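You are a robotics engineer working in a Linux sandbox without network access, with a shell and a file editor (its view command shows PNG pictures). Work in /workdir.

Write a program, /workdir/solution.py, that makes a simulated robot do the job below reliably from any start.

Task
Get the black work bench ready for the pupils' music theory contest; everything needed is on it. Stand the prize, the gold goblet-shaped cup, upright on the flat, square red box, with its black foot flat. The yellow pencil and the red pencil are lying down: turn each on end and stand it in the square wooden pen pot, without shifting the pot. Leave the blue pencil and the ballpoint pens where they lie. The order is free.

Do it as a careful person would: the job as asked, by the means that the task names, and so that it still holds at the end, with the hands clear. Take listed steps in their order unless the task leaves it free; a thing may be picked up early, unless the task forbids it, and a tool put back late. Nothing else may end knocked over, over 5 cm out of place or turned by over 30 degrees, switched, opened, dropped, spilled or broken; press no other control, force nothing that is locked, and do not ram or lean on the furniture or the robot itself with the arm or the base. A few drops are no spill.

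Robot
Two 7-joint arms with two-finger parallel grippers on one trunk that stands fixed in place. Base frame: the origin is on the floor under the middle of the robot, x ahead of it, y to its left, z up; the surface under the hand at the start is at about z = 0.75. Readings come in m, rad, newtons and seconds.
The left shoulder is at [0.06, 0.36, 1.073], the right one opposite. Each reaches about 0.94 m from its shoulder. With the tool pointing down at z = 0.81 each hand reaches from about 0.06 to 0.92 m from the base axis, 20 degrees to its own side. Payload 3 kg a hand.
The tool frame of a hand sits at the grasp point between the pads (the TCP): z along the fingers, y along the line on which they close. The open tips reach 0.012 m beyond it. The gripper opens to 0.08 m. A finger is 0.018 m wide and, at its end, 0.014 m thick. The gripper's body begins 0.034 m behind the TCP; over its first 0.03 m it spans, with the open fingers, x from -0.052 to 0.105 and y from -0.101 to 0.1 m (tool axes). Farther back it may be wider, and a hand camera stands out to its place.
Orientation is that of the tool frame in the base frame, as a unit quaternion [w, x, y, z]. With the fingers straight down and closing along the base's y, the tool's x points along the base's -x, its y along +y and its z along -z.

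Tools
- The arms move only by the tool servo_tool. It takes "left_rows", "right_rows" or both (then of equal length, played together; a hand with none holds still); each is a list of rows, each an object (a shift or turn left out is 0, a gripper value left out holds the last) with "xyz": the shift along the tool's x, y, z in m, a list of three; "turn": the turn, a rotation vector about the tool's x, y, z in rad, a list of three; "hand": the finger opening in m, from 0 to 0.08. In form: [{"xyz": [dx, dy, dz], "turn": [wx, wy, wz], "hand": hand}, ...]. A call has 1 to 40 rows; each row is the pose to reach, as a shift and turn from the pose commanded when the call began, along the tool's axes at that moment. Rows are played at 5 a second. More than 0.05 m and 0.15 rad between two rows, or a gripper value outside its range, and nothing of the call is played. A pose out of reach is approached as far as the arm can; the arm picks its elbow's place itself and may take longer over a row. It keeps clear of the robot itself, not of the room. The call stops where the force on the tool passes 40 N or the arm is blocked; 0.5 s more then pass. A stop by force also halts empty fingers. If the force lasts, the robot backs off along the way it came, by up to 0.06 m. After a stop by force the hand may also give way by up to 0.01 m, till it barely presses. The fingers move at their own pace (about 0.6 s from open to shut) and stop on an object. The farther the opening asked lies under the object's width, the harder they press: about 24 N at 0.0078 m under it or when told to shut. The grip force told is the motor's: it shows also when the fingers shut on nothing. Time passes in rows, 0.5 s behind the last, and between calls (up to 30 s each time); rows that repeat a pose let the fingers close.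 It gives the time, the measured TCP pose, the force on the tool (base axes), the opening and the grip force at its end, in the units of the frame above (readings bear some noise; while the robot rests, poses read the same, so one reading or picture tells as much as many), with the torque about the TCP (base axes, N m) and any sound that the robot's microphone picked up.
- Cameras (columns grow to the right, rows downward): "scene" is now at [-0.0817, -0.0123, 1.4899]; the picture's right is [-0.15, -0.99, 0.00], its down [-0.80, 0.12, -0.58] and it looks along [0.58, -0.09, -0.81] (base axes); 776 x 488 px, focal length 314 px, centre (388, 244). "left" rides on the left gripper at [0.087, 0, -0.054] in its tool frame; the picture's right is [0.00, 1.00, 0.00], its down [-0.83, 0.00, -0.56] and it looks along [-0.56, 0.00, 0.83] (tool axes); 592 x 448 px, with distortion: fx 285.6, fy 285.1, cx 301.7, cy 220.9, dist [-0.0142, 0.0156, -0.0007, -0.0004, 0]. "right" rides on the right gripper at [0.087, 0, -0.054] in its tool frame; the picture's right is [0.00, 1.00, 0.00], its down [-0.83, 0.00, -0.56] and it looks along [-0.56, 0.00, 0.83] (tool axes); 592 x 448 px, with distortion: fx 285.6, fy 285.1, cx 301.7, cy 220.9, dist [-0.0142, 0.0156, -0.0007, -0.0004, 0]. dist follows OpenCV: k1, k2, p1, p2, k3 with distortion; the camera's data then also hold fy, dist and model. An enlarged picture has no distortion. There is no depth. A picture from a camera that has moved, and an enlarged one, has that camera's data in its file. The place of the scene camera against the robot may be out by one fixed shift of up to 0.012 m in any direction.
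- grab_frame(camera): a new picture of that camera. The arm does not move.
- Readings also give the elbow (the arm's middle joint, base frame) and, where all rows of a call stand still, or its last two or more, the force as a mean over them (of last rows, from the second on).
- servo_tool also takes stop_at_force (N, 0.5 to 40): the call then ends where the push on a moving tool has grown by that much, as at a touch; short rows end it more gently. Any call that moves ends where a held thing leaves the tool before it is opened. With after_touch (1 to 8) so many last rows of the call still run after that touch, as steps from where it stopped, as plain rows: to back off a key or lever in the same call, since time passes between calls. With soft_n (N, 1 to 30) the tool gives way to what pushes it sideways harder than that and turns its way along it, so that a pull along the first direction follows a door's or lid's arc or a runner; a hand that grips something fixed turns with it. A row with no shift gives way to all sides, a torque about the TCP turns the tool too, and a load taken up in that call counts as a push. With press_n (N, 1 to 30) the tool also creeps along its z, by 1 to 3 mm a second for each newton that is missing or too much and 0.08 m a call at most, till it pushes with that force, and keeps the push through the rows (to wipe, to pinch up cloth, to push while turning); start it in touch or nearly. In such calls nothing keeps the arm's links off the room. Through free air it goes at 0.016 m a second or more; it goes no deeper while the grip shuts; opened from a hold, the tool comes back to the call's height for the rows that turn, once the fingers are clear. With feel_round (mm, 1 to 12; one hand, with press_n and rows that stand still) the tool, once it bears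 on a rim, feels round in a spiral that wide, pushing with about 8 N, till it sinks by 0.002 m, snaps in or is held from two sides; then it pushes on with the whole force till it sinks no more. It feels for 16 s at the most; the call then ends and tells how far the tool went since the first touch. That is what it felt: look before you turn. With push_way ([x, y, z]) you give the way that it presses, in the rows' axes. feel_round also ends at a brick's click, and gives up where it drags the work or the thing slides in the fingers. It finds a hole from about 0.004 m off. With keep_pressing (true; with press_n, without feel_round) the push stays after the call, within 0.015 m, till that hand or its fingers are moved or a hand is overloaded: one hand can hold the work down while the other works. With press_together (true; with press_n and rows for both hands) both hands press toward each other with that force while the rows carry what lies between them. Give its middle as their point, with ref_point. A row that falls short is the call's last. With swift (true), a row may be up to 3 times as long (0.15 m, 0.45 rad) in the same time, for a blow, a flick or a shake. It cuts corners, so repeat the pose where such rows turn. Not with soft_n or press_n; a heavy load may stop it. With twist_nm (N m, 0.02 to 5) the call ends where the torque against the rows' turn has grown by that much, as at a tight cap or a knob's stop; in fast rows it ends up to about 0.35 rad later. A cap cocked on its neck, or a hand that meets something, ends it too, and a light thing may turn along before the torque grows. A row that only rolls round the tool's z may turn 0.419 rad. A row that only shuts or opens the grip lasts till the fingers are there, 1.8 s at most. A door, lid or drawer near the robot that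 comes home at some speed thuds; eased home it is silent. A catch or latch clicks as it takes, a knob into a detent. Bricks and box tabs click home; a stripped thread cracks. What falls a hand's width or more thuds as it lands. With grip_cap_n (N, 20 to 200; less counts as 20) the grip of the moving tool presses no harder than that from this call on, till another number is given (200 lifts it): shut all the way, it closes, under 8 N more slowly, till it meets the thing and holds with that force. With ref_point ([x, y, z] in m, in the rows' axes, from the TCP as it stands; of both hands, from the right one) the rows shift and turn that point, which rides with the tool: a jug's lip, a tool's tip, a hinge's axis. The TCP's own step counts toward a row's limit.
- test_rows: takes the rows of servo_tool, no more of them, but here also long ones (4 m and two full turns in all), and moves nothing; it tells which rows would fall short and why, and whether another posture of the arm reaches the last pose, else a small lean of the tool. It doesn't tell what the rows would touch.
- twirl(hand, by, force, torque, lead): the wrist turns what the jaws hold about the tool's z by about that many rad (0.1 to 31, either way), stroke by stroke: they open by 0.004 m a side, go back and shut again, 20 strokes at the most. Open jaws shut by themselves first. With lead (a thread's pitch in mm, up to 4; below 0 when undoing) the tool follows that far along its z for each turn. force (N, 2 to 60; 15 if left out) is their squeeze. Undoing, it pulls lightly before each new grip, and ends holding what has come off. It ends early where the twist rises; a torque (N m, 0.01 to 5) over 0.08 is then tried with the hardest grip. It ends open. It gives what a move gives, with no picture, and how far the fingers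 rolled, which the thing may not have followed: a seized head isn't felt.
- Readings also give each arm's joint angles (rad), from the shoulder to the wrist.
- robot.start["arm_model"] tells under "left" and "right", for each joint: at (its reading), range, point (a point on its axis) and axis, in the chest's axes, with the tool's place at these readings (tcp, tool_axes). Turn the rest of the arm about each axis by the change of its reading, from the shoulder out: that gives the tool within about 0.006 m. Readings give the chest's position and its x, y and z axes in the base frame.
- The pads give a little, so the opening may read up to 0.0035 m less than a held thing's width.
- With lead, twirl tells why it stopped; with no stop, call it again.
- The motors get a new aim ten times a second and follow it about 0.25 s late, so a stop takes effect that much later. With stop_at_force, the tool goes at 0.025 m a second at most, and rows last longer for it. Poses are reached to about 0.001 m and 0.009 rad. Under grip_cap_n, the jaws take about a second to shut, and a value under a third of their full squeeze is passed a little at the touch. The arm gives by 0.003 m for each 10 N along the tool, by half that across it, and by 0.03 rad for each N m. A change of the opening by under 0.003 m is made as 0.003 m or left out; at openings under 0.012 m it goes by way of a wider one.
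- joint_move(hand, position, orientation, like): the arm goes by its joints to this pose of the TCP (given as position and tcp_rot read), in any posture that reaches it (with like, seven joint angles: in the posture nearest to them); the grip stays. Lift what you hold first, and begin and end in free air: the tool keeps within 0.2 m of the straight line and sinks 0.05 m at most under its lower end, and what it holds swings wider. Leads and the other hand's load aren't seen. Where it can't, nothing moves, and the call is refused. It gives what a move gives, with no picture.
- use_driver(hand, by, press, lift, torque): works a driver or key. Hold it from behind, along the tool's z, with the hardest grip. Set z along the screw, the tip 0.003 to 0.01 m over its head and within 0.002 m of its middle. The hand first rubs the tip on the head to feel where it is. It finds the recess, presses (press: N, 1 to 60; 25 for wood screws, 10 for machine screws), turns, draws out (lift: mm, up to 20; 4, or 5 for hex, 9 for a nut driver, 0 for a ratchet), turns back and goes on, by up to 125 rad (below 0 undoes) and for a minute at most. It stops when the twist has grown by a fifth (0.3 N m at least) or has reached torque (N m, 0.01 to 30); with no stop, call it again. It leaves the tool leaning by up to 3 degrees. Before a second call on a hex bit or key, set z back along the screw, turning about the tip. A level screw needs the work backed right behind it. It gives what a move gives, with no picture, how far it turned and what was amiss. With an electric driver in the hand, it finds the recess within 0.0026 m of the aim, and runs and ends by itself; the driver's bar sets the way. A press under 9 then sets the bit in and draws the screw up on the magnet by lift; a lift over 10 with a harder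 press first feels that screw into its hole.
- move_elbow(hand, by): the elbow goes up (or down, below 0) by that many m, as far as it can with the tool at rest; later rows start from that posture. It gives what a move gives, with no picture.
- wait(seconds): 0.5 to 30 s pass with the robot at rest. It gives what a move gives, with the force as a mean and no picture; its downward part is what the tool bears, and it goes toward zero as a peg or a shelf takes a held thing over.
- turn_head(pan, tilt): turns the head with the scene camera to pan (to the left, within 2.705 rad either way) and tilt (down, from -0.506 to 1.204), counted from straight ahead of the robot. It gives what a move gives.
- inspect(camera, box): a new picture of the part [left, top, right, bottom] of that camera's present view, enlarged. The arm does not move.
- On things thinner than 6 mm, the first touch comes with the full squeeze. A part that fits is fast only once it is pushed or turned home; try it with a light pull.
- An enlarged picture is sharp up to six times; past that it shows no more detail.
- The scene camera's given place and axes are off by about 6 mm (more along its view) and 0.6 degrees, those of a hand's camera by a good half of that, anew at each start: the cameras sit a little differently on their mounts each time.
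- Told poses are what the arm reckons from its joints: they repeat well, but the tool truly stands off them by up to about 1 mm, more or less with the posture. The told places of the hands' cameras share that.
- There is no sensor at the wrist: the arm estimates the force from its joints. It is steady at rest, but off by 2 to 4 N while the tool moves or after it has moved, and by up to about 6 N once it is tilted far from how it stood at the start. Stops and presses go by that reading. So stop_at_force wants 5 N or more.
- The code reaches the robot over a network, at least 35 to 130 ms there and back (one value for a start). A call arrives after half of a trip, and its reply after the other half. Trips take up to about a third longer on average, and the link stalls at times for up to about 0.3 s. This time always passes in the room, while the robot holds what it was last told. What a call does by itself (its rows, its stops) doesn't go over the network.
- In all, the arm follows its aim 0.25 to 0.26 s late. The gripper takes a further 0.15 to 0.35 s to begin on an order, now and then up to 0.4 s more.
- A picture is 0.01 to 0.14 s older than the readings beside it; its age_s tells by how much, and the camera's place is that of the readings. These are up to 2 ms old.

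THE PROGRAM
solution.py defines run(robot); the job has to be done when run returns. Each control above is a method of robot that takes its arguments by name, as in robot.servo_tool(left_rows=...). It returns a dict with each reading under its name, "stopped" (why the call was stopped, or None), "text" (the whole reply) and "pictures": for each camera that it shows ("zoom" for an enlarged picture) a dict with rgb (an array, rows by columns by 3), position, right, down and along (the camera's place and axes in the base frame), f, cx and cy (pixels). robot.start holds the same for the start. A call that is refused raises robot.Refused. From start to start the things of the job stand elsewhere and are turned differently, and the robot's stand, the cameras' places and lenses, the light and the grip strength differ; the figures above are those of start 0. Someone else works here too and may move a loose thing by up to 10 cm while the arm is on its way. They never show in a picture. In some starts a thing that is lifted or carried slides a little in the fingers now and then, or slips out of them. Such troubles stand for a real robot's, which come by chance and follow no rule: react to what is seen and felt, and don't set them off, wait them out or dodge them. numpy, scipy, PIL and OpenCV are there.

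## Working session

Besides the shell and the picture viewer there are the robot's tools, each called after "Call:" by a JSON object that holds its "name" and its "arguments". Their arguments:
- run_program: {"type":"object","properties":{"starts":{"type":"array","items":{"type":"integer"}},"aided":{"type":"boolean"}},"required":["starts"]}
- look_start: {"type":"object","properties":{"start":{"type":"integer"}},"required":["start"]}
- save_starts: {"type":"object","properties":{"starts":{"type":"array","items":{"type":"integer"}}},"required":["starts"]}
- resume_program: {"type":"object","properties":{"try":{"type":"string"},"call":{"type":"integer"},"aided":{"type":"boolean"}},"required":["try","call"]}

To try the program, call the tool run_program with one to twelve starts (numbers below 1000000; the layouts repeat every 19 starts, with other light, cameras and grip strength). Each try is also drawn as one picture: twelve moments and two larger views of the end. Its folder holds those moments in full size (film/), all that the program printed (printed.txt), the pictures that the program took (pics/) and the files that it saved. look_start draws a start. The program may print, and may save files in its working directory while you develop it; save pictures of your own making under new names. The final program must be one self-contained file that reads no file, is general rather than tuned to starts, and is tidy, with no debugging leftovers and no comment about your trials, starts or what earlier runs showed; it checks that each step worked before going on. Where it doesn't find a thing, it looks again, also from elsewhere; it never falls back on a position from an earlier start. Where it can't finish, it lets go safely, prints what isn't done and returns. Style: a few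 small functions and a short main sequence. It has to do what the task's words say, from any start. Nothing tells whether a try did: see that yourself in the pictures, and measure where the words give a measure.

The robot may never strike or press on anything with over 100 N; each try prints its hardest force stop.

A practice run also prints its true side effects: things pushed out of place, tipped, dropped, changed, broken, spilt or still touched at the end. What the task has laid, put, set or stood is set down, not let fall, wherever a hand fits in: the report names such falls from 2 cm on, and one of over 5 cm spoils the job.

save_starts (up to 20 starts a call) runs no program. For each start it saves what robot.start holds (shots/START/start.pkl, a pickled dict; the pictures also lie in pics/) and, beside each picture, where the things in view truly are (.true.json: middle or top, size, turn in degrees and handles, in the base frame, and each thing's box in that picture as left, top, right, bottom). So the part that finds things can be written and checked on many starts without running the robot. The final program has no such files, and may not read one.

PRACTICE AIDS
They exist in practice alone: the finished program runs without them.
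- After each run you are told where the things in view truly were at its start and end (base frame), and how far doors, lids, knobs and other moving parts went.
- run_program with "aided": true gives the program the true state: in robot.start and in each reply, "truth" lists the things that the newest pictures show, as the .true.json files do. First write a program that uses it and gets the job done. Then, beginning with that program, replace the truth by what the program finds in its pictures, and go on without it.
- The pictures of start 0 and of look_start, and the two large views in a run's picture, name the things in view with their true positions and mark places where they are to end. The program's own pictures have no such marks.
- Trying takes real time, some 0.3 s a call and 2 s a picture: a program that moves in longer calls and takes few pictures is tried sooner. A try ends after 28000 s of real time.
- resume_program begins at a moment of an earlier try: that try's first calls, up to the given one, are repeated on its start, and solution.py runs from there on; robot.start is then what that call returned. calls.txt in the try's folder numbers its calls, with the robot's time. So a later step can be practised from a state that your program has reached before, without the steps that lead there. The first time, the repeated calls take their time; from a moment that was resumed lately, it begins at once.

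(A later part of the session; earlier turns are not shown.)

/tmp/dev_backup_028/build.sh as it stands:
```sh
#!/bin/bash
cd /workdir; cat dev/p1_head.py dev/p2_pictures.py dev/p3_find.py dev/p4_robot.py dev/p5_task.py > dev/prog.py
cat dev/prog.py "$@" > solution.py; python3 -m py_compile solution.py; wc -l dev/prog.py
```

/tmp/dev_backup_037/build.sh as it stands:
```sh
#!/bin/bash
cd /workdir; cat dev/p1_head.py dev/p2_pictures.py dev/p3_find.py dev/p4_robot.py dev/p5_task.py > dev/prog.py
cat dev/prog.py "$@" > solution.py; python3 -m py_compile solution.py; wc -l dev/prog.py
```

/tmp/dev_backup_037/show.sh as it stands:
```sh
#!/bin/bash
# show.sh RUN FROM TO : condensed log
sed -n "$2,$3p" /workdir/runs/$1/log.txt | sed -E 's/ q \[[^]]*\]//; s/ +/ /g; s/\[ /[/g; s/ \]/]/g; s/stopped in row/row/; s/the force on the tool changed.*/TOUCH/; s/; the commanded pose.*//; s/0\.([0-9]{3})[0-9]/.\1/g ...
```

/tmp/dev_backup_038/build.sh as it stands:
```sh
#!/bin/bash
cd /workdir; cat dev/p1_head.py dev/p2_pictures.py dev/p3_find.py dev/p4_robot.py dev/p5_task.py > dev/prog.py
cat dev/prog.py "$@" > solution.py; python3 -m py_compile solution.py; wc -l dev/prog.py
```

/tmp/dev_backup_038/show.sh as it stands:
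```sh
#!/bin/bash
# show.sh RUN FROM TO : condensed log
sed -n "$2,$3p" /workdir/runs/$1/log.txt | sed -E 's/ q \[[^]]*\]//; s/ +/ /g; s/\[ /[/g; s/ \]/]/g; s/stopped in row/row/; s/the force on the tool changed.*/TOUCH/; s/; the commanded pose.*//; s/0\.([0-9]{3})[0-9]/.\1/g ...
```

```bash
cd /workdir; dev/build.sh; cmp solution.py /tmp/solution_final_b.py; for r in 041_start80017 041_start80014; do echo $r; dev/show.sh $r 1 900 | grep "see.*\(red\|yellow\|pot\)\|PRINT" | cut -c1-120; done
```

```text
928 dev/prog.py
041_start80017
 see 8 pot [.539 .029 0.795] yaw 89.9 69/37/52/30/27/35/55/32/78 0.6s
 see 8 yellow [.720 .151 .753] lean 90 hd -6 140/155/115/147/154/157/78/112/145 ERR [10. -1. -0.] -6/30 2.4s
 see 8 red [.719 .117 .753] lean 90 hd -2 148/160/129/148/169/157/77/48/155 ERR [9. 0. -0.] -2/30 2.3s
 see 14 pot [.539 .029 0.795] yaw 89.6 81/30/56 ERR [-0. -1. 0.] 0/0 0.1s
 see 23 pot [0.539 .029 0.795] yaw 91.6 83/22/42 0.1s
 see 23 yellow [.719 .151 .754] lean 89 hd -6 143/145/137 ERR [9. -0. 0.] -6/30 0.3s
 see 23 red [.720 .117 .753] lean 90 hd -3 166/149/97 ERR [10. 0. -0.] -2/30 0.3s
 see 26 yellow [.720 .151 .754] lean 89 hd -6 144/168/139 ERR [11. -1. 1.] -6/30 0.5s
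 see 26 pot [.540 .028 0.795] yaw 89.9 87/2/55 ERR [0. -1. 0.] 0/0 0.1s
 see 29 yellow [.720 .150 .754] lean 89 hd -6 47/172/123 ERR [11. -1. 0.] -6/30 0.5s
 see 29 pot [.539 .028 0.795] yaw 90.6 86/0/58 ERR [-1. -1. 0.] 0/0 0.1s
 see 32 yellow [.567 .058 .943] lean 5 hd 49 132/133/122 ERR [-1. -0. -10.] -125/91 0.4s
 see 32 pot [0.54 .028 0.795] yaw 89.7 88/12/56 ERR [-0. -1. 0.] 0/0 0.1s
 see 35 pot [0.539 0.029 0.795] yaw 91.2 78/23/41 0.1s
 see 35 yellow [.572 .062 .831] lean 7 hd 66 157/67/36 ERR [-0. -1. -4.] -124/91 0.3s
 see 35 red [.719 .117 .753] lean 90 hd -2 164/155/79 ERR [10. 0. -0.] -2/30 0.4s
 see 38 red [.720 .116 .754] lean 89 hd -3 163/176/159 ERR [10. -0. 0.] -2/30 0.4s
 see 38 pot [.539 .028 0.795] yaw 89.6 80/4/54 ERR [-0. -2. 0.] 0/0 0.1s
 see 41 red [.721 .116 .754] lean 89 hd -3 77/177/118 ERR [11. -0. 0.] -2/30 0.3s
 see 41 pot [.539 .028 0.795] yaw 90.7 78/0/56 ERR [-1. -1. 0.] 0/0 0.1s
 see 44 red [.509 0.057 0.946] lean 5 hd 128 128/118/141 ERR [1. -1. -9.] -47/95 0.3s
 see 44 pot [.539 .028 0.795] yaw 90.8 79/4/56 ERR [-1. -1. 0.] 0/0 0.1s
 see 47 pot [.539 .029 0.795] yaw 91.3 73/26/38 0.1s
 see 47 yellow [.571 .061 .826] lean 8 hd 61 128/79/36 ERR [-1. -2. -9.] -124/91 0.4s
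 see 47 red [0.507 .060 .826] lean 5 hd 159 64/82/63 ERR [0. 1. -9.] -19/95 0.4s
PRINT All in place.
041_start80014
 see 8 pot [0.589 .080 0.795] yaw 90.9 86/62/72/64/86/54/59/47/81 0.5s
 see 8 yellow [.771 .201 .754] lean 90 hd -6 145/160/143/153/135/0/145/90/135 ERR [11. -1. 0.] -6/30 1.8s
 see 8 red [.769 .167 .754] lean 90 hd -2 164/169/165/167/163/104/158/131/160 ERR [10. 0. 0.] -2/30 1.6s
 see 14 pot [.589 0.081 0.795] yaw 180.3 85/58/34 ERR [-0. 1. 0.] 0/0 0.1s
 see 23 pot [.589 .081 0.795] yaw 180.0 84/72/22 0.1s
 see 23 yellow [.770 .201 .754] lean 90 hd -6 132/157/110 ERR [11. -1. 0.] -6/30 0.3s
 see 23 red [.770 .167 0.754] lean 90 hd 178 165/167/136 ERR [11. 0. -0.] -2/30 0.3s
 see 26 yellow [.772 .200 0.754] lean 90 hd 175 113/159/112 ERR [13. -2. -0.] -6/30 0.5s
 see 26 pot [.588 .078 0.795] yaw 181.1 78/1/42 ERR [-2. -2. 0.] 0/0 0.1s
 see 29 yellow [.770 .200 .754] lean 90 hd -6 36/155/101 ERR [10. -2. 0.] -6/30 0.4s
 see 29 pot [.588 .080 0.795] yaw 181.0 82/0/44 ERR [-1. 0. 0.] 0/0 0.1s
 see 32 yellow [.618 .109 .942] lean 5 hd 45 132/126/157 ERR [-1. -1. -11.] -135/90 0.4s
 see 32 pot [.589 .079 0.795] yaw 179.3 83/24/36 ERR [-0. -0. 0.] 0/0 0.1s
 see 35 pot [.589 .081 0.795] yaw 180.9 78/68/21 0.1s
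 see 35 yellow [.620 .113 .843] lean 8 hd 38 146/82/-5 ERR [-2. 0. 9.] -142/89 0.4s
 see 35 red [.769 0.167 .754] lean 90 hd 178 164/165/138 ERR [10. 0. 0.] -2/30 0.3s
 see 38 red [.770 .166 0.754] lean 90 hd -2 150/166/150 ERR [11. -1. -0.] -2/30 0.3s
 see 38 pot [.588 .077 0.795] yaw 180.8 68/3/35 ERR [-1. -2. 0.] 0/0 0.1s
 see 41 red [.770 .165 .755] lean 90 hd -3 54/165/107 ERR [10. -2. 1.] -2/30 0.3s
 see 41 pot [0.588 .080 0.795] yaw 181.0 75/0/32 ERR [-2. 1. 0.] 0/0 0.1s
 see 44 red [.562 .096 .943] lean 13 hd 114 137/103/169 ERR [0. -2. -11.] -63/98 0.3s
 see 44 pot [.588 .078 0.795] yaw 181.3 69/7/37 ERR [-1. -2. 0.] 0/0 0.1s
 see 47 red [.559 .106 .943] lean 4 hd 146 111/94/175 ERR [0. -1. -10.] -31/94 0.3s
 see 47 pot [.589 0.08 0.795] yaw 271.1 78/26/32 ERR [-1. 0. 0.] 0/0 0.1s
 see 50 pot [.588 .081 0.795] yaw 269.4 72/59/24 0.1s
 see 50 yellow [.620 0.113 .844] lean 9 hd 37 144/82/-2 ERR [-2. 0. 9.] -142/89 0.3s
 see 50 red [.557 .111 0.824] lean 7 hd 138 73/73/0 ERR [0. -2. -11.] -49/95 0.3s
PRINT All in place.
```

```bash
cd /workdir && cmp solution.py /tmp/solution_final_b.py && echo same && wc -l solution.py && ls runs | tail -30 && cat runs/040_start80017/printed.txt
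```

```text
same
928 solution.py
036_start20
036_start24
036_start5
037_start70020
038_start1
038_start20
038_start39
038_start58
039_start80001
039_start80002
039_start80003
039_start80004
039_start80005
039_start80006
039_start80007
039_start80008
039_start80009
039_start80010
040_start80011
040_start80012
040_start80013
040_start80014
040_start80015
040_start80016
040_start80017
040_start80018
040_start80019
040_start80020
041_start80014
041_start80017
While placing the red pencil: the planned grasp no longer fits the red pencil
While placing the red pencil: the yellow pencil is not seen in its place
All in place.
```

View /workdir/runs/040_start80017/film.png

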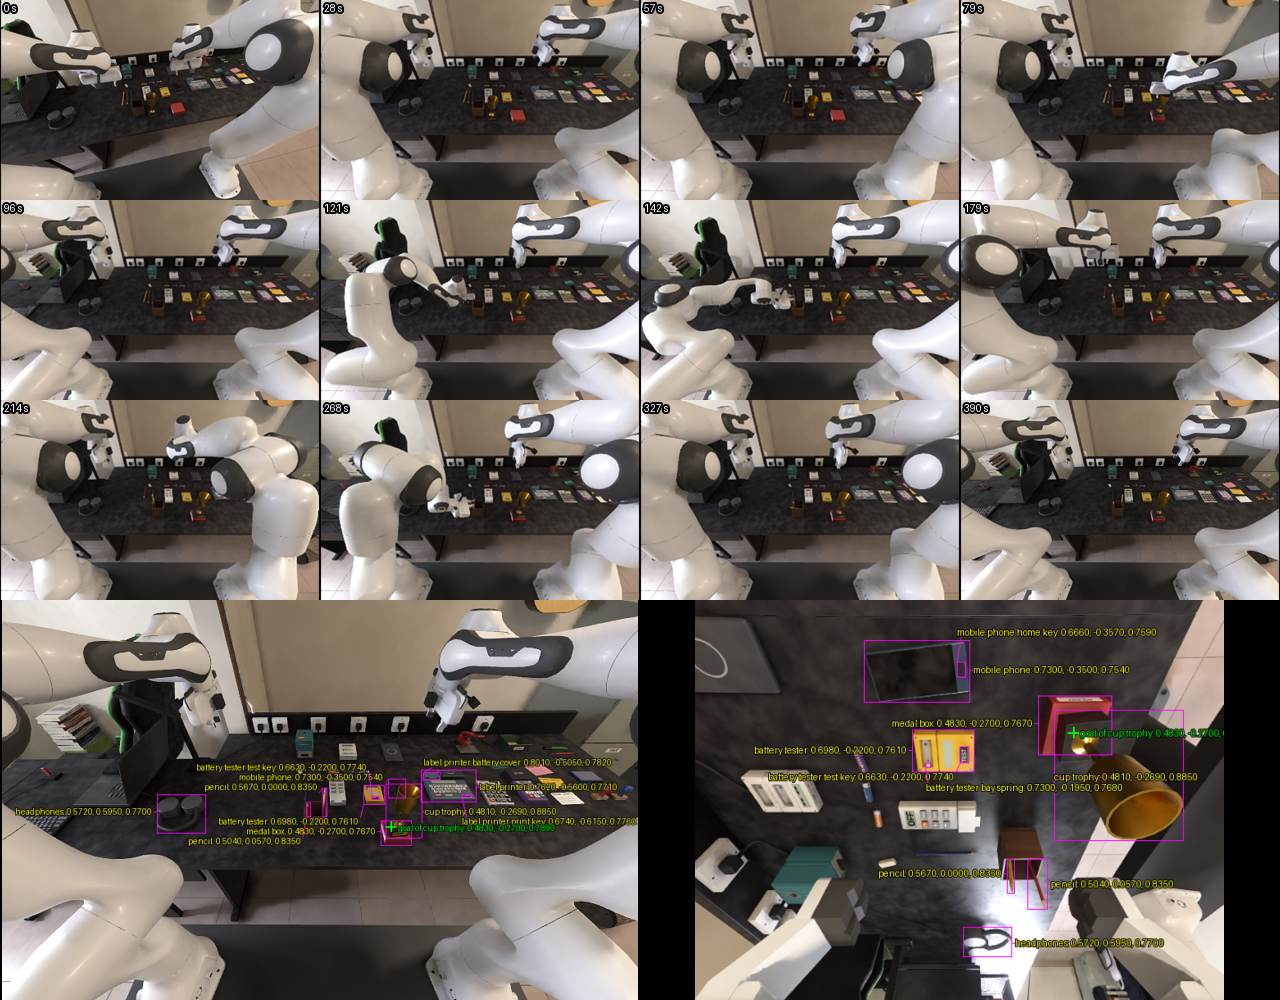

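```bash
cd /workdir && ls runs/040_start80017 runs/040_start80017/pics runs/040_start80017/film | head -150; cat runs/040_start80017/calls.txt | cut -c1-140 | head -220
```

```text
runs/040_start80017:
calls.txt
film
film.png
pics
printed.txt
solution.py

runs/040_start80017/film:
00_0s.png
01_28s.png
02_57s.png
03_79s.png
04_96s.png
05_121s.png
06_142s.png
07_179s.png
08_214s.png
09_268s.png
10_327s.png
11_390s.png

runs/040_start80017/pics:
000_left.json
000_left.png
000_right.json
000_right.png
000_scene.json
000_scene.png
011_zoom.json
011_zoom.png
014_zoom.json
014_zoom.png
016_zoom.json
016_zoom.png
019_zoom.json
019_zoom.png
021_zoom.json
021_zoom.png
024_zoom.json
024_zoom.png
026_zoom.json
026_zoom.png
029_zoom.json
029_zoom.png
030_zoom.json
030_zoom.png
034_zoom.json
034_zoom.png
035_zoom.json
035_zoom.png
036_zoom.json
036_zoom.png
040_zoom.json
040_zoom.png
041_zoom.json
041_zoom.png
042_zoom.json
042_zoom.png
048_zoom.json
048_zoom.png
050_zoom.json
050_zoom.png
051_zoom.json
051_zoom.png
053_zoom.json
053_zoom.png
054_zoom.json
054_zoom.png
055_zoom.json
055_zoom.png
068_zoom.json
068_zoom.png
069_zoom.json
069_zoom.png
070_zoom.json
070_zoom.png
078_zoom.json
078_zoom.png
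079_zoom.json
079_zoom.png
080_zoom.json
080_zoom.png
084_zoom.json
084_zoom.png
085_zoom.json
085_zoom.png
087_zoom.json
087_zoom.png
096_zoom.json
096_zoom.png
097_zoom.json
097_zoom.png
098_zoom.json
098_zoom.png
114_zoom.json
114_zoom.png
115_zoom.json
115_zoom.png
116_zoom.json
116_zoom.png
123_zoom.json
123_zoom.png
124_zoom.json
124_zoom.png
125_zoom.json
125_zoom.png
129_zoom.json
129_zoom.png
130_zoom.json
130_zoom.png
131_zoom.json
131_zoom.png
140_zoom.json
140_zoom.png
142_zoom.json
142_zoom.png
144_zoom.json
144_zoom.png
147_zoom.json
147_zoom.png
149_zoom.json
149_zoom.png
151_zoom.json
151_zoom.png
154_zoom.json
154_zoom.png
156_zoom.json
156_zoom.png
157_zoom.json
157_zoom.png
164_zoom.json
164_zoom.png
165_zoom.json
165_zoom.png
166_zoom.json
166_zoom.png
169_zoom.json
169_zoom.png
170_zoom.json
170_zoom.png
171_zoom.json
171_zoom.png
177_zoom.json
177_zoom.png
178_zoom.json
178_zoom.png
179_zoom.json
179_zoom.png
194_zoom.json
1 1.3 s turn_head
2 2.7 s servo_tool
3 6.0 s joint_move
4 7.2 s servo_tool
5 8.8 s servo_tool
6 11.8 s joint_move
7 13.1 s servo_tool
8 16.7 s servo_tool
9 16.8 s inspect
10 20.6 s servo_tool
11 20.7 s inspect
12 24.4 s servo_tool
13 24.6 s inspect
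14 28.1 s servo_tool
15 28.2 s inspect
16 32.0 s servo_tool
17 32.1 s inspect
18 35.9 s servo_tool
19 36.0 s inspect
20 39.7 s servo_tool
21 39.9 s inspect
22 43.4 s servo_tool
23 43.6 s inspect
24 43.8 s inspect
25 56.7 s servo_tool
26 60.6 s servo_tool
27 60.7 s inspect
28 61.0 s inspect
29 61.2 s inspect
30 62.9 s servo_tool
31 65.8 s servo_tool
32 65.9 s inspect
33 66.2 s inspect
34 66.6 s inspect
35 68.5 s servo_tool
36 69.7 s servo_tool
37 71.8 s servo_tool
38 73.4 s servo_tool
39 73.5 s inspect
40 73.8 s inspect
41 74.0 s inspect
42 76.9 s servo_tool
43 77.0 s inspect
44 77.3 s inspect
45 77.5 s inspect
46 79.4 s servo_tool
47 82.3 s servo_tool
48 83.4 s servo_tool
49 84.8 s servo_tool
50 86.9 s servo_tool
51 89.5 s joint_move
52 91.3 s servo_tool
53 94.6 s joint_move
54 95.8 s servo_tool
55 96.0 s inspect
56 96.2 s inspect
57 96.5 s inspect
58 99.7 s servo_tool
59 100.0 s test_rows
60 100.3 s test_rows
61 101.9 s servo_tool
62 106.3 s servo_tool
63 106.4 s inspect
64 106.7 s inspect
65 106.9 s inspect
66 108.7 s servo_tool
67 114.2 s servo_tool
68 114.4 s inspect
69 114.6 s inspect
70 114.8 s inspect
71 116.6 s servo_tool
72 119.5 s servo_tool
73 120.9 s servo_tool
74 121.0 s test_rows
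75 122.3 s servo_tool
76 127.5 s servo_tool
77 127.7 s inspect
78 128.0 s inspect
79 128.2 s inspect
80 129.0 s test_rows
81 130.2 s servo_tool
82 135.2 s servo_tool
83 139.7 s servo_tool
84 141.0 s servo_tool
85 142.4 s servo_tool
86 144.0 s servo_tool
87 145.8 s servo_tool
88 148.4 s servo_tool
89 152.6 s joint_move
90 154.5 s joint_move
91 156.5 s servo_tool
92 156.7 s inspect
93 156.9 s inspect
94 157.2 s inspect
95 160.5 s servo_tool
96 160.7 s test_rows
97 160.9 s test_rows
98 162.3 s servo_tool
99 166.9 s servo_tool
100 167.1 s inspect
101 167.3 s inspect
102 167.5 s inspect
103 169.3 s servo_tool
104 175.0 s servo_tool
105 175.1 s inspect
106 175.4 s inspect
107 175.6 s inspect
108 179.3 s servo_tool
109 182.7 s joint_move
110 183.9 s servo_tool
111 185.8 s joint_move
112 187.8 s servo_tool
113 191.4 s servo_tool
114 191.5 s inspect
115 195.3 s servo_tool
116 195.4 s inspect
117 199.1 s servo_tool
118 199.3 s inspect
119 202.8 s servo_tool
120 202.9 s inspect
121 206.6 s servo_tool
122 206.8 s inspect
123 210.5 s servo_tool
124 210.6 s inspect
125 214.3 s servo_tool
126 214.4 s inspect
127 218.0 s servo_tool
128 218.1 s inspect
129 218.3 s inspect
130 228.6 s servo_tool
131 228.8 s test_rows
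132 229.0 s test_rows
133 230.1 s servo_tool
134 234.7 s servo_tool
135 234.8 s inspect
136 235.1 s inspect
137 235.3 s inspect
138 241.5 s servo_tool
139 241.6 s inspect
140 241.9 s inspect
141 242.1 s inspect
142 245.5 s servo_tool
143 246.9 s servo_tool
144 247.1 s test_rows
145 248.3 s servo_tool
146 253.4 s servo_tool
147 253.5 s inspect
148 253.8 s inspect
149 254.1 s inspect
150 254.8 s test_rows
151 256.1 s servo_tool
152 261.2 s servo_tool
153 265.6 s servo_tool
154 266.9 s servo_tool
155 268.4 s servo_tool
156 269.8 s servo_tool
157 271.9 s servo_tool
158 274.5 s servo_tool
159 278.2 s joint_move
160 279.4 s servo_tool
161 281.6 s joint_move
162 281.8 s inspect
163 282.0 s inspect
164 282.2 s inspect
165 284.2 s joint_move
166 285.4 s servo_tool
167 286.2 s joint_move
168 289.9 s servo_tool
169 290.0 s inspect
170 293.7 s servo_tool
171 293.9 s inspect
172 297.6 s servo_tool
173 297.7 s inspect
174 301.2 s servo_tool
175 301.3 s inspect
176 305.1 s servo_tool
177 305.2 s inspect
178 308.9 s servo_tool
179 309.0 s inspect
180 312.8 s servo_tool
181 312.9 s inspect
182 316.4 s servo_tool
183 316.5 s inspect
184 316.8 s inspect
185 327.0 s servo_tool
186 327.2 s test_rows
187 327.4 s test_rows
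188 327.6 s test_rows
189 329.2 s servo_tool
190 332.9 s servo_tool
191 333.0 s inspect
192 333.2 s inspect
193 333.5 s inspect
194 335.4 s servo_tool
195 340.9 s servo_tool
196 341.1 s inspect
197 341.3 s inspect
198 341.6 s inspect
199 343.5 s servo_tool
200 346.6 s servo_tool
201 348.0 s servo_tool
202 348.2 s test_rows
203 350.1 s servo_tool
204 355.5 s servo_tool
205 355.6 s inspect
206 355.9 s inspect
207 356.1 s inspect
208 357.0 s test_rows
209 358.3 s servo_tool
210 359.8 s servo_tool
211 359.9 s inspect
212 360.2 s inspect
213 360.4 s inspect
214 361.2 s test_rows
215 362.4 s servo_tool
216 367.6 s servo_tool
217 373.1 s servo_tool
218 374.5 s servo_tool
219 376.3 s servo_tool
220 377.8 s servo_tool
```

```bash
cd /workdir && sed -n 1,470p solution.py
```

```text
"""Stand the gold cup on the red box, and the yellow and the red pencil in the pen pot.

A hand's pose is (x, y, z, yaw, tilt, roll), angles in degrees: at 0, 0, 0 the fingers point down and
close along y; a tilt above 0 swings the hand's camera down. The pot and the box are given as bodies,
(x, y, z, rotation vector); the cup and the pencils by their two ends, the upper one first.
"""
from contextlib import suppress
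from functools import cache
from itertools import combinations, product

import cv2
import numpy as np
from scipy.optimize import least_squares, minimize
from scipy.spatial.transform import Rotation as Rot

UP = np.array([0.0, 0.0, 1.0])
BENCH, ABOVE_ALL = 0.75, 1.02
LOW = 0.032  # things up to this height hinder a grasp, but do not lift it
CUP_H, CUP_R, FOOT_R = 0.2, 0.036, 0.044
BOX_H, BOX_HALF = 0.035, 0.045
POT_H, POT_HALF, POT_WALL = 0.09, 0.0425, 0.005
PAINT, CONE = 0.14, 0.02  # a pencil's painted length and its bare tip
OPEN, CUP_GRIP = 0.08, 0.061
PENCIL_LOOSE, PENCIL_OPENING, PENCIL_RELEASE = 0.012, 0.02, 0.036
THINGS = {"pot": "the pen pot", "box": "the red box", "cup": "the cup",
          "yellow": "the yellow pencil", "red": "the red pencil"}
ATTEMPTS = 10

# hue range in degrees, saturation range, and the chroma from which a pixel counts in full
COLOURS = {"red": ((-14, 11), (0.3, 0.95), 0.2), "yellow": ((37, 72), (0.3, 0.95), 0.25),
           "gold": ((18, 54), (0.55, 1.2), 0.05), "wood": ((13, 34), (0.3, 0.8), 0.02)}

# poses of the left hand, mirrored for the right one; the last is out of the other hand's way
VIEWPOINTS = np.array([[0.52, 0.15, 1.13, 0, 5, 0], [0.68, 0.16, 1.1, -80, -30, 0],
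                       [0.76, 0.14, 1.12, -165, -30, 0], [0.66, 0.36, 1.13, -90, 5, 0]])


class Retry(Exception):
    """A step did not work out."""


class Cramped(Retry):
    """A hand cannot get at a thing where it is."""


def require(condition, problem, kind=Retry):
    if not condition:
        raise kind(problem)


def best_first(costs_and_options):
    return [option for _, option in sorted(costs_and_options, key=lambda pair: pair[0])]


# ---------------------------------------------------------------- geometry

def unit(v):
    return v / (np.linalg.norm(v, axis=-1, keepdims=True) + 1e-12)


def distance(a, b):
    return np.linalg.norm(a - b, axis=-1)


def alike(pose, other, gap, angle):
    return distance(pose[:3], other[:3]) < gap and distance(pose[3:], other[3:]) < angle


def heading(way):
    return np.degrees(np.arctan2(way[1], way[0]))


def lean(ends):
    """How many degrees a long thing is off upright."""
    return np.degrees(np.arccos(np.clip(unit(ends[0] - ends[1])[2], -1, 1)))


def lattice(low, high, step):
    """Points that fill a cuboid."""
    ticks = [np.linspace(a, b, int((b - a) / step + 1.5)) for a, b in zip(low, high)]
    return np.stack(np.meshgrid(*ticks), -1).reshape(-1, len(low))


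def block(half, low, high, step):
    return lattice((-half, -half, low), (half, half, high), step)


def rings(*radii_and_heights):
    turns = np.linspace(0, 2 * np.pi, 32, endpoint=False)
    return np.array([(r * np.cos(a), r * np.sin(a), z) for r, z in radii_and_heights for a in turns])


def placed(points, body):
    return Rot.from_rotvec(body[3:]).apply(points) + body[:3]


def body_along(ends):
    """The body at the first end whose z axis points away from the second."""
    return np.r_[ends[0], Rot.align_vectors([ends[0] - ends[1]], [UP])[0].as_rotvec()]


def attitude(pose):
    return Rot.from_euler("ZXY", [pose[3], pose[5], 180 - pose[4]], degrees=True)


def in_base(points, pose):
    return attitude(pose).apply(points) + pose[:3]


def in_hand(points, pose):
    return attitude(pose).inv().apply(points - pose[:3])


def raised(pose, by):
    return pose + [0, 0, by, 0, 0, 0]


@cache
def hand_shape(opening):
    """Fingers, body, rear box, camera and wrist, as points in the tool's axes."""
    finger = lattice((-0.009, opening / 2, -0.034), (0.009, opening / 2 + 0.014, 0.012), 0.004)
    return np.vstack([finger, finger * [1, -1, 1], lattice((-0.022, -0.102, -0.1), (0.022, 0.102, -0.034), 0.008),
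                      lattice((-0.052, -0.02, -0.085), (-0.03, 0.02, -0.05), 0.008),
                      lattice((0.07, -0.016, -0.075), (0.105, 0.016, -0.042), 0.008), block(0.042, -0.2, -0.1, 0.014)])


def solid(name, thing):
    """Points that fill a thing."""
    if name == "box":
        return placed(block(BOX_HALF, 0, BOX_H, 0.003), thing)
    if name == "pot":
        points = block(POT_HALF, 0, POT_H, 0.0025)
        return placed(points[np.abs(points[:, :2]).max(1) > POT_HALF - POT_WALL - 0.001], thing)
    points = block(FOOT_R, -CUP_H, 0, 0.004) if name == "cup" else block(0.002, -PAINT - CONE, CONE, 0.002)
    return placed(points[np.hypot(points[:, 0], points[:, 1]) <= FOOT_R], body_along(thing))


class Relief:
    """The height of whatever stands on the bench, on a grid."""
    CELL, CORNER, SHAPE = 0.002, np.array([0.1, -0.8]), (550, 800)

    def __init__(self, points):
        self.heights = {0: np.zeros(self.SHAPE, np.float32)}
        np.maximum.at(self.heights[0], self.cells(points), points[:, 2])

    def cells(self, points):
        cells = np.rint((points[:, :2] - self.CORNER) / self.CELL).astype(int)
        return tuple(np.clip(cells, 0, np.array(self.SHAPE) - 1).T)

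    def under(self, points, margin):
        """The height of what stands below each point, with a margin all round it."""
        if margin not in self.heights:
            disc = cv2.getStructuringElement(cv2.MORPH_ELLIPSE, (2 * round(margin / self.CELL) + 1,) * 2)
            self.heights[margin] = cv2.dilate(self.heights[0], disc)
        return self.heights[margin][self.cells(points)] + margin

    def room(self, points):
        """The widest margin with which points can come straight down to where they are."""
        margins = 0.02, 0.012, 0.008, 0.004, 0.002
        return next((margin for margin in margins if all(points[:, 2] > self.under(points, margin))), 0)


# ---------------------------------------------------------------- pictures and their calibration

def band(x, low, high, soft):
    return np.clip(np.minimum(x - low, high - x) / soft + 0.5, 0, 1)


def colour_maps(picture):
    """How much each pixel of the white-balanced picture looks like each thing."""
    rgb = cv2.GaussianBlur(picture.astype(np.float32) / 255, (0, 0), 0.7)
    greys = rgb[(rgb.max(2) > 0.08) & (rgb.max(2) < 0.5) & (rgb.min(2) > 0.65 * rgb.max(2))]
    if len(greys) > 500:
        rgb /= np.median(greys / greys.mean(1, keepdims=True), 0)
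    hue, sat, val = cv2.split(cv2.cvtColor(rgb, cv2.COLOR_RGB2HSV))
    maps = {name: band((hue + 180) % 360 - 180, *hues, 5) * band(sat, *sats, 0.12) * np.minimum(sat * val / chroma, 1)
            for name, (hues, sats, chroma) in COLOURS.items()}
    return dict(maps, grey=rgb.mean(2), warm=(rgb[..., 0] - rgb[..., 2]) / (rgb[..., 0] + rgb[..., 2] + 0.15),
                clutter=np.maximum(sat * val / 0.15, (val - np.median(val)) / 0.35))


class View:
    """An undistorted picture with its camera's pose."""

    def __init__(self, camera, picture, error):
        self.camera, self.maps = camera, colour_maps(picture["rgb"])
        self.f, self.centre = picture["f"], np.array([picture["cx"], picture["cy"]]) - 0.5
        self.told = np.array(picture["position"]), np.array([picture[k] for k in ("right", "down", "along")])
        self.correct(error)

    def correct(self, error):
        """Allow for a mounting error: a shift and a turn in the camera's own axes."""
        self.origin = self.told[0] + error[:3] @ self.told[1]
        self.axes = Rot.from_rotvec(error[3:]).as_matrix() @ self.told[1]

    def project(self, points):
        local = (points - self.origin) @ self.axes.T
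        return local[..., :2] / np.maximum(local[..., 2:], 1e-3) * self.f + self.centre

    def rays(self, pixels):
        return unit((pixels - self.centre) / self.f @ self.axes[:2] + self.axes[2])

    def at_height(self, pixels, z):
        rays = self.rays(pixels)
        return self.origin + rays * ((z - self.origin[2]) / rays[:, 2])[..., None]

    def read(self, name, pixels):
        """Values of a map at pixels; NaN outside the picture."""
        rows = pixels.astype(np.float32).reshape(-1, pixels.shape[-2], 2)
        return cv2.remap(self.maps[name], rows, None, cv2.INTER_LINEAR, borderValue=np.nan).reshape(pixels.shape[:-1])

    def sample(self, name, points):
        return self.read(name, self.project(points))


def bench_grid(step, height):
    x, y = np.meshgrid(np.arange(0.25, 1.05, step), np.arange(-0.62, 0.5, step))
    return np.dstack([x, y, np.full_like(x, BENCH + height)])


def cluttered(views, plane):
    """Where most views show something else than bare bench."""
    votes = np.array([view.sample("clutter", plane) for view in views])
    return (votes > 0.5).sum(0) > 0.68 * np.isfinite(votes).sum(0)


def from_above(view, plane):
    """The fine detail of a picture laid on a plane, and where the picture covers the plane."""
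    top = view.sample("grey", plane)
    covered, top = np.uint8(np.isfinite(top)), cv2.GaussianBlur(np.nan_to_num(top), (0, 0), 1.0)
    detail = top - cv2.GaussianBlur(top, (0, 0), 8)
    detail /= np.sqrt(cv2.GaussianBlur(detail ** 2, (0, 0), 12)) + 0.02
    return np.uint8(np.clip(128 + 50 * detail, 0, 255)), cv2.erode(covered, np.ones((21, 21)))


def matches(views):
    """For each pair of views, the pixels that show the same details, and which of them are bare bench."""
    plane = bench_grid(0.001, 0.008)
    bare = cv2.dilate(np.uint8(cluttered(views, plane)), np.ones((41, 41))) == 0
    for (a, top_a, cover_a), (b, top_b, cover_b) in combinations([(v, *from_above(v, plane)) for v in views], 2):
        here = cv2.goodFeaturesToTrack(top_a, 300, 0.03, 8, mask=cover_a & cover_b, blockSize=7)
        if here is None:
            continue
        there, _, error = cv2.calcOpticalFlowPyrLK(top_a, top_b, here, None, winSize=(17, 17), maxLevel=2)
        back = cv2.calcOpticalFlowPyrLK(top_b, top_a, there, None, winSize=(17, 17), maxLevel=2)[0]
        good = (distance(back, here)[:, 0] < 0.3) & (error[:, 0] < 16)
        points = [plane[0, 0] + 0.001 * cells[good, 0] @ np.eye(2, 3) for cells in (here, there)]
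        yield a, a.project(points[0]), b, b.project(points[1]), bare.T[tuple(here[good, 0].astype(int).T)]


def match_errors(a, pixels_a, b, pixels_b, bare):
    """How far the rays of matched pixels miss each other; for bare bench also on the bench's plane."""
    gaps = unit(np.cross(a.rays(pixels_a), b.rays(pixels_b))) @ (b.origin - a.origin)
    return np.r_[gaps, (a.at_height(pixels_a, BENCH) - b.at_height(pixels_b, BENCH))[bare, :2].ravel()]


def calibrate(views):
    """The mounting error of each camera: the one that makes the rays of matched details meet."""
    pairs, cameras = list(matches(views)), sorted({view.camera for view in views})
    usual = np.array([0.004, 0.004, 0.008, 0.008, 0.008, 0.008])

    def misfit(x, scale):
        for view in views:
            view.correct(x.reshape(-1, 6)[cameras.index(view.camera)] * usual)
        errors = np.concatenate([match_errors(*pair) for pair in pairs]) / scale
        return np.r_[np.sign(errors) * np.sqrt(np.log1p(errors ** 2)), x]

    x = np.zeros(6 * len(cameras))
    for scale in (0.003, 0.0006):
        x = least_squares(misfit, x, args=[scale], ftol=1e-5).x
    return dict(zip(cameras, x.reshape(-1, 6) * usual))


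# ---------------------------------------------------------------- finding things

# a body's colour and its convex parts, each with the weight of its outline
LOOKS = {"pot": ("wood", [(block(POT_HALF, 0, POT_H, 0.07), 1)]),
         "box": ("red", [(block(BOX_HALF, 0, BOX_H, 0.07), 1)]),
         "cup": ("gold", [(rings((CUP_R, 0), (0.0305, -0.078), (0.006, -0.1)), 0.7),
                          (rings((0.0055, -0.1), (0.0055, -0.155)), 0.15),
                          (rings((0.0055, -0.155), (0.02, -0.165)), 0.15)])}
# which of a body's six numbers a fit may change, and how readily
SLIDING, TURNING, FREE = np.array([[1, 1, 0, 0, 0, 0], [1, 1, 0, 0, 0, 20], [1, 1, 1, 15, 15, 0]])


def climb(score, x, steps):
    """The parameters near x with the best score; those whose step is 0 stay as they are."""
    moves = np.diag(steps)[np.nonzero(steps)]
    options = {"initial_simplex": np.eye(len(moves) + 1, len(moves), -1), "xatol": 0.05, "fatol": 2e-3}
    best = minimize(lambda k: -score(x + k @ moves), np.zeros(len(moves)), method="Nelder-Mead", options=options)
    return x + best.x @ moves


def contrast(corners, view, colour, reach):
    """How much more of a colour lies within reach inside a convex outline than outside it."""
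    hull = cv2.convexHull(view.project(corners).astype(np.float32))[:, 0].astype(float)
    hull = np.vstack([hull, hull[:1]])
    length = np.r_[0, np.cumsum(distance(hull[1:], hull[:-1]))]
    edge = np.column_stack([np.interp(np.linspace(0, length[-1], 121), length, hull[:, k]) for k in (0, 1)])
    along = np.diff(edge, axis=0)
    out = unit(along[:, ::-1] * [1, -1]) * max(1.5, reach * view.f / distance(corners[0], view.origin))
    values = view.read(colour, edge[:-1] + along / 2 + np.linspace(-1, 1, 6)[:, None, None] * out)
    return np.nansum(values[:3].mean(0) - values[3:].mean(0)) / 120


def outline_fits(parts, body, views, colour, reach):
    parts = [(placed(corners, body), weight) for corners, weight in parts]
    return np.array([sum(weight * contrast(part, view, colour, reach) for part, weight in parts) for view in views])


def refine(parts, body, freedom, views, colour, reach):
    """Fit a body's outline to the views, the near ones above all."""
    weights = np.array([0.4 / distance(view.origin, body[:3]) for view in views])
    return climb(lambda b: weights @ outline_fits(parts, b, views, colour, reach), body, freedom * reach)


def polish(name, body, freedom, views):
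    """The exact pose of a body that is roughly known, and how well each view shows it."""
    colour, parts = LOOKS[name]
    for channel, reach in ((colour, 0.008), ("warm", 0.004), ("warm", 0.002)):
        body = refine(parts, body, freedom, views, channel, reach)
    return body, outline_fits(parts, body, views, colour, 0.008)


def search(name, views, postures, freedom, near=None):
    """Like polish, from a search in each (height, rotation) over the whole bench or near a place."""
    colour, (main, *_), guesses = *LOOKS[name], []
    inside = np.random.default_rng(0).dirichlet(np.full(len(main[0]), 2 / len(main[0])), 30) @ main[0]
    for height, rotation in postures:
        spots = bench_grid(0.012, height).reshape(-1, 3)
        spots = spots if near is None else spots[distance(spots[:, :2], near[:2]) < 0.13]
        points = spots[:, None] + Rot.from_rotvec(rotation).apply(inside)
        cover = np.nansum([view.sample(colour, points) for view in views], (0, 2))
        for _ in range(3):
            spot = spots[cover.argmax()]
            cover[distance(spots, spot) < 0.06] = -1
            guesses.append(np.r_[spot, rotation])
        guesses += [] if near is None else [np.r_[near[:2], spot[2], rotation]]

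    def fit(body):
        return outline_fits([main], body, views, colour, 0.02).sum()

    guesses = sorted(guesses, key=fit)[-5 if near is None else -2:]
    best = max((refine([main], body, freedom, views, colour, 0.015) for body in guesses), key=fit)
    return polish(name, best, freedom, views)


def shown(fits, views=2):
    """Whether one view shows a thing clearly, and so many at least in part."""
    return max(fits) > 0.35 and sorted(fits)[-views] > 0.15


def find_square(name, views, last):
    """The pot or the box, near where it was last seen or else anywhere."""
    if last is not None:
        body, fits = search(name, views, [(0, last[3:]), (0, last[3:] + 0.8 * UP)], TURNING, near=last)
        if shown(fits, views=1):
            return body
    body, fits = search(name, views, [(0, 0 * UP), (0, 0.8 * UP)], TURNING)
    return body if shown(fits) else None


def find_cup(views, last, held):
    """The middles of the cup's rim and of its sole, whether it stands, lies or is held."""
    def ends(body):
        return placed(np.outer([0, -CUP_H], UP), body)

    if held:
        body, fits = polish("cup", body_along(last), FREE, views)
        return ends(body) if shown(1.5 * fits) else None
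    upright = [(CUP_H + level, 0 * UP) for level in (0, BOX_H)]
    if last is not None:
        body, fits = search("cup", views, upright, SLIDING, near=last[0])
        if fits.mean() > 0.24:
            return ends(body)
    fallen = [(height, angle * np.array([np.cos(way), np.sin(way), 0]))
              for height, angle in ((0.036, 1.55), (0.15, 0.85)) for way in np.arange(8) * np.pi / 4]
    body, fits = search("cup", views, upright, SLIDING)
    other, other_fits = search("cup", views, fallen + upright, FREE)
    if fits.sum() < 0.8 * other_fits.sum():
        body, fits = other, other_fits
    return ends(body) if shown(1.2 * fits) else None


def stripe(ends, view, colour):
    """How much of each segment (..., 2, 3) is a stripe of a colour, with a bonus where that ends with it."""
    axis, ticks = np.diff(ends, axis=-2), np.r_[-0.04, -0.02, -0.007, 0.007, 0.02, 0.04]
    points = ends[..., :1, :] + np.r_[np.linspace(0.02, 0.98, 30), ticks, 1 - ticks][:, None] * axis
    side = unit(np.cross(axis, points - view.origin))
    left, *on, right = (view.sample(colour, points + d * side) for d in (-0.008, -0.003, 0, 0.003, 0.008))
    values = np.mean(on, 0) - np.maximum(left, right)
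    steps = values[..., 30:].reshape(*values.shape[:-1], 2, 6) @ np.sign(ticks) / 3
    return np.nansum(values[..., :30], -1) / 30 + 0.12 * np.nansum(steps, -1)


def slender_patches(view, colour):
    """The pixels at both ends of the longest slender patches of a colour."""
    patches = []
    for outline in cv2.findContours(np.uint8(view.maps[colour] > 0.4), cv2.RETR_EXTERNAL, cv2.CHAIN_APPROX_NONE)[0]:
        middle = outline[:, 0].mean(0)
        axes = np.linalg.svd(outline[:, 0] - middle, full_matrices=False)[2]
        spread = (outline[:, 0] - middle) @ axes.T
        if np.ptp(spread[:, 0]) > max(12, 2.5 * np.ptp(spread[:, -1])):
            patches.append(middle + np.outer([spread[:, 0].min(), spread[:, 0].max()], axes[0]))
    return sorted(patches, key=lambda ends: -distance(*ends))[:5]


def find_pencil(colour, views, last, held):
    """Both ends of a pencil's paint, whether it lies, stands or is held."""
    def fit(ends):
        low = ends[..., 2].min(-1) - BENCH
        sunk, afloat = np.maximum(0, -low), 0 if held else np.clip(low - 0.03, 0, 0.06)
        return sum(stripe(ends, view, colour) for view in views) - 50 * sunk - 2 * len(views) * afloat

    def whole(ends):
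        return ends.mean(0) + np.outer([-PAINT / 2, PAINT / 2], unit(ends[1] - ends[0]))

    def slid(ends):
        options = ends + np.linspace(-0.6, 0.6, 57)[:, None, None] * (ends[1] - ends[0])
        return options[fit(options).argmax()]

    def settled(ends):
        return whole(climb(lambda x: fit(whole(x.reshape(2, 3))), ends.ravel(), [0.003] * 6).reshape(2, 3))

    heights, guesses = lattice([BENCH] * 2, [ABOVE_ALL] * 2, 0.006), [] if last is None else [slid(settled(last))]
    for view, patch in ((view, patch) for view in views for patch in slender_patches(view, colour)):
        pieces = view.at_height(patch, heights)
        pieces = pieces[distance(pieces[:, 0], pieces[:, 1]) < PAINT + CONE]
        guesses += [slid(whole(pieces[fit(pieces).argmax()]))] if len(pieces) else []
    if guesses:
        ends = settled(slid(settled(max(guesses, key=fit))))
        if shown([1.5 * stripe(ends, view, colour) for view in views]):
            return np.maximum(ends[np.argsort(-ends[:, 2])], [-np.inf, -np.inf, BENCH + 0.0035])
    return None


def find(name, views, last=None, held=False):
    """A thing's place in these views, or None."""
    if name == "cup":
        return find_cup(views, last, held)
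    return find_square(name, views, last) if name in LOOKS else find_pencil(name, views, last, held)


# ---------------------------------------------------------------- the robot

class Arm:
    """One arm. Its moves raise Retry where they end otherwise than asked."""

    def __init__(self, robot, side):
        self.robot, self.side, self.reading = robot, side, robot.start
        self.sign, self.posture = 1 if side == "left" else -1, self.read("joint angles").tolist()
        self.load = self.load_ends = self.picked_at = None

    def read(self, name):
        return np.array(self.reading[f"{self.side}_{name}"])

    def pose_of(self, position, rotation):
        """A pose, with its yaw within the range of this wrist."""
        yaw, roll, pitch = rotation.as_euler("ZXY", degrees=True)
        return np.r_[position, (yaw + 180 + 50 * self.sign) % 360 - 180 - 50 * self.sign, -pitch % 360 - 180, roll]

    @property
    def pose(self):
        return self.pose_of(self.read("position"), Rot.from_quat(np.roll(self.read("tcp_rot"), -1)))

    def viewpoint(self, number):
        return VIEWPOINTS[number] * [1, self.sign, 1, self.sign, 1, 1]

    def rows(self, poses):
        """Poses as rows, counted from where the hand is."""
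```

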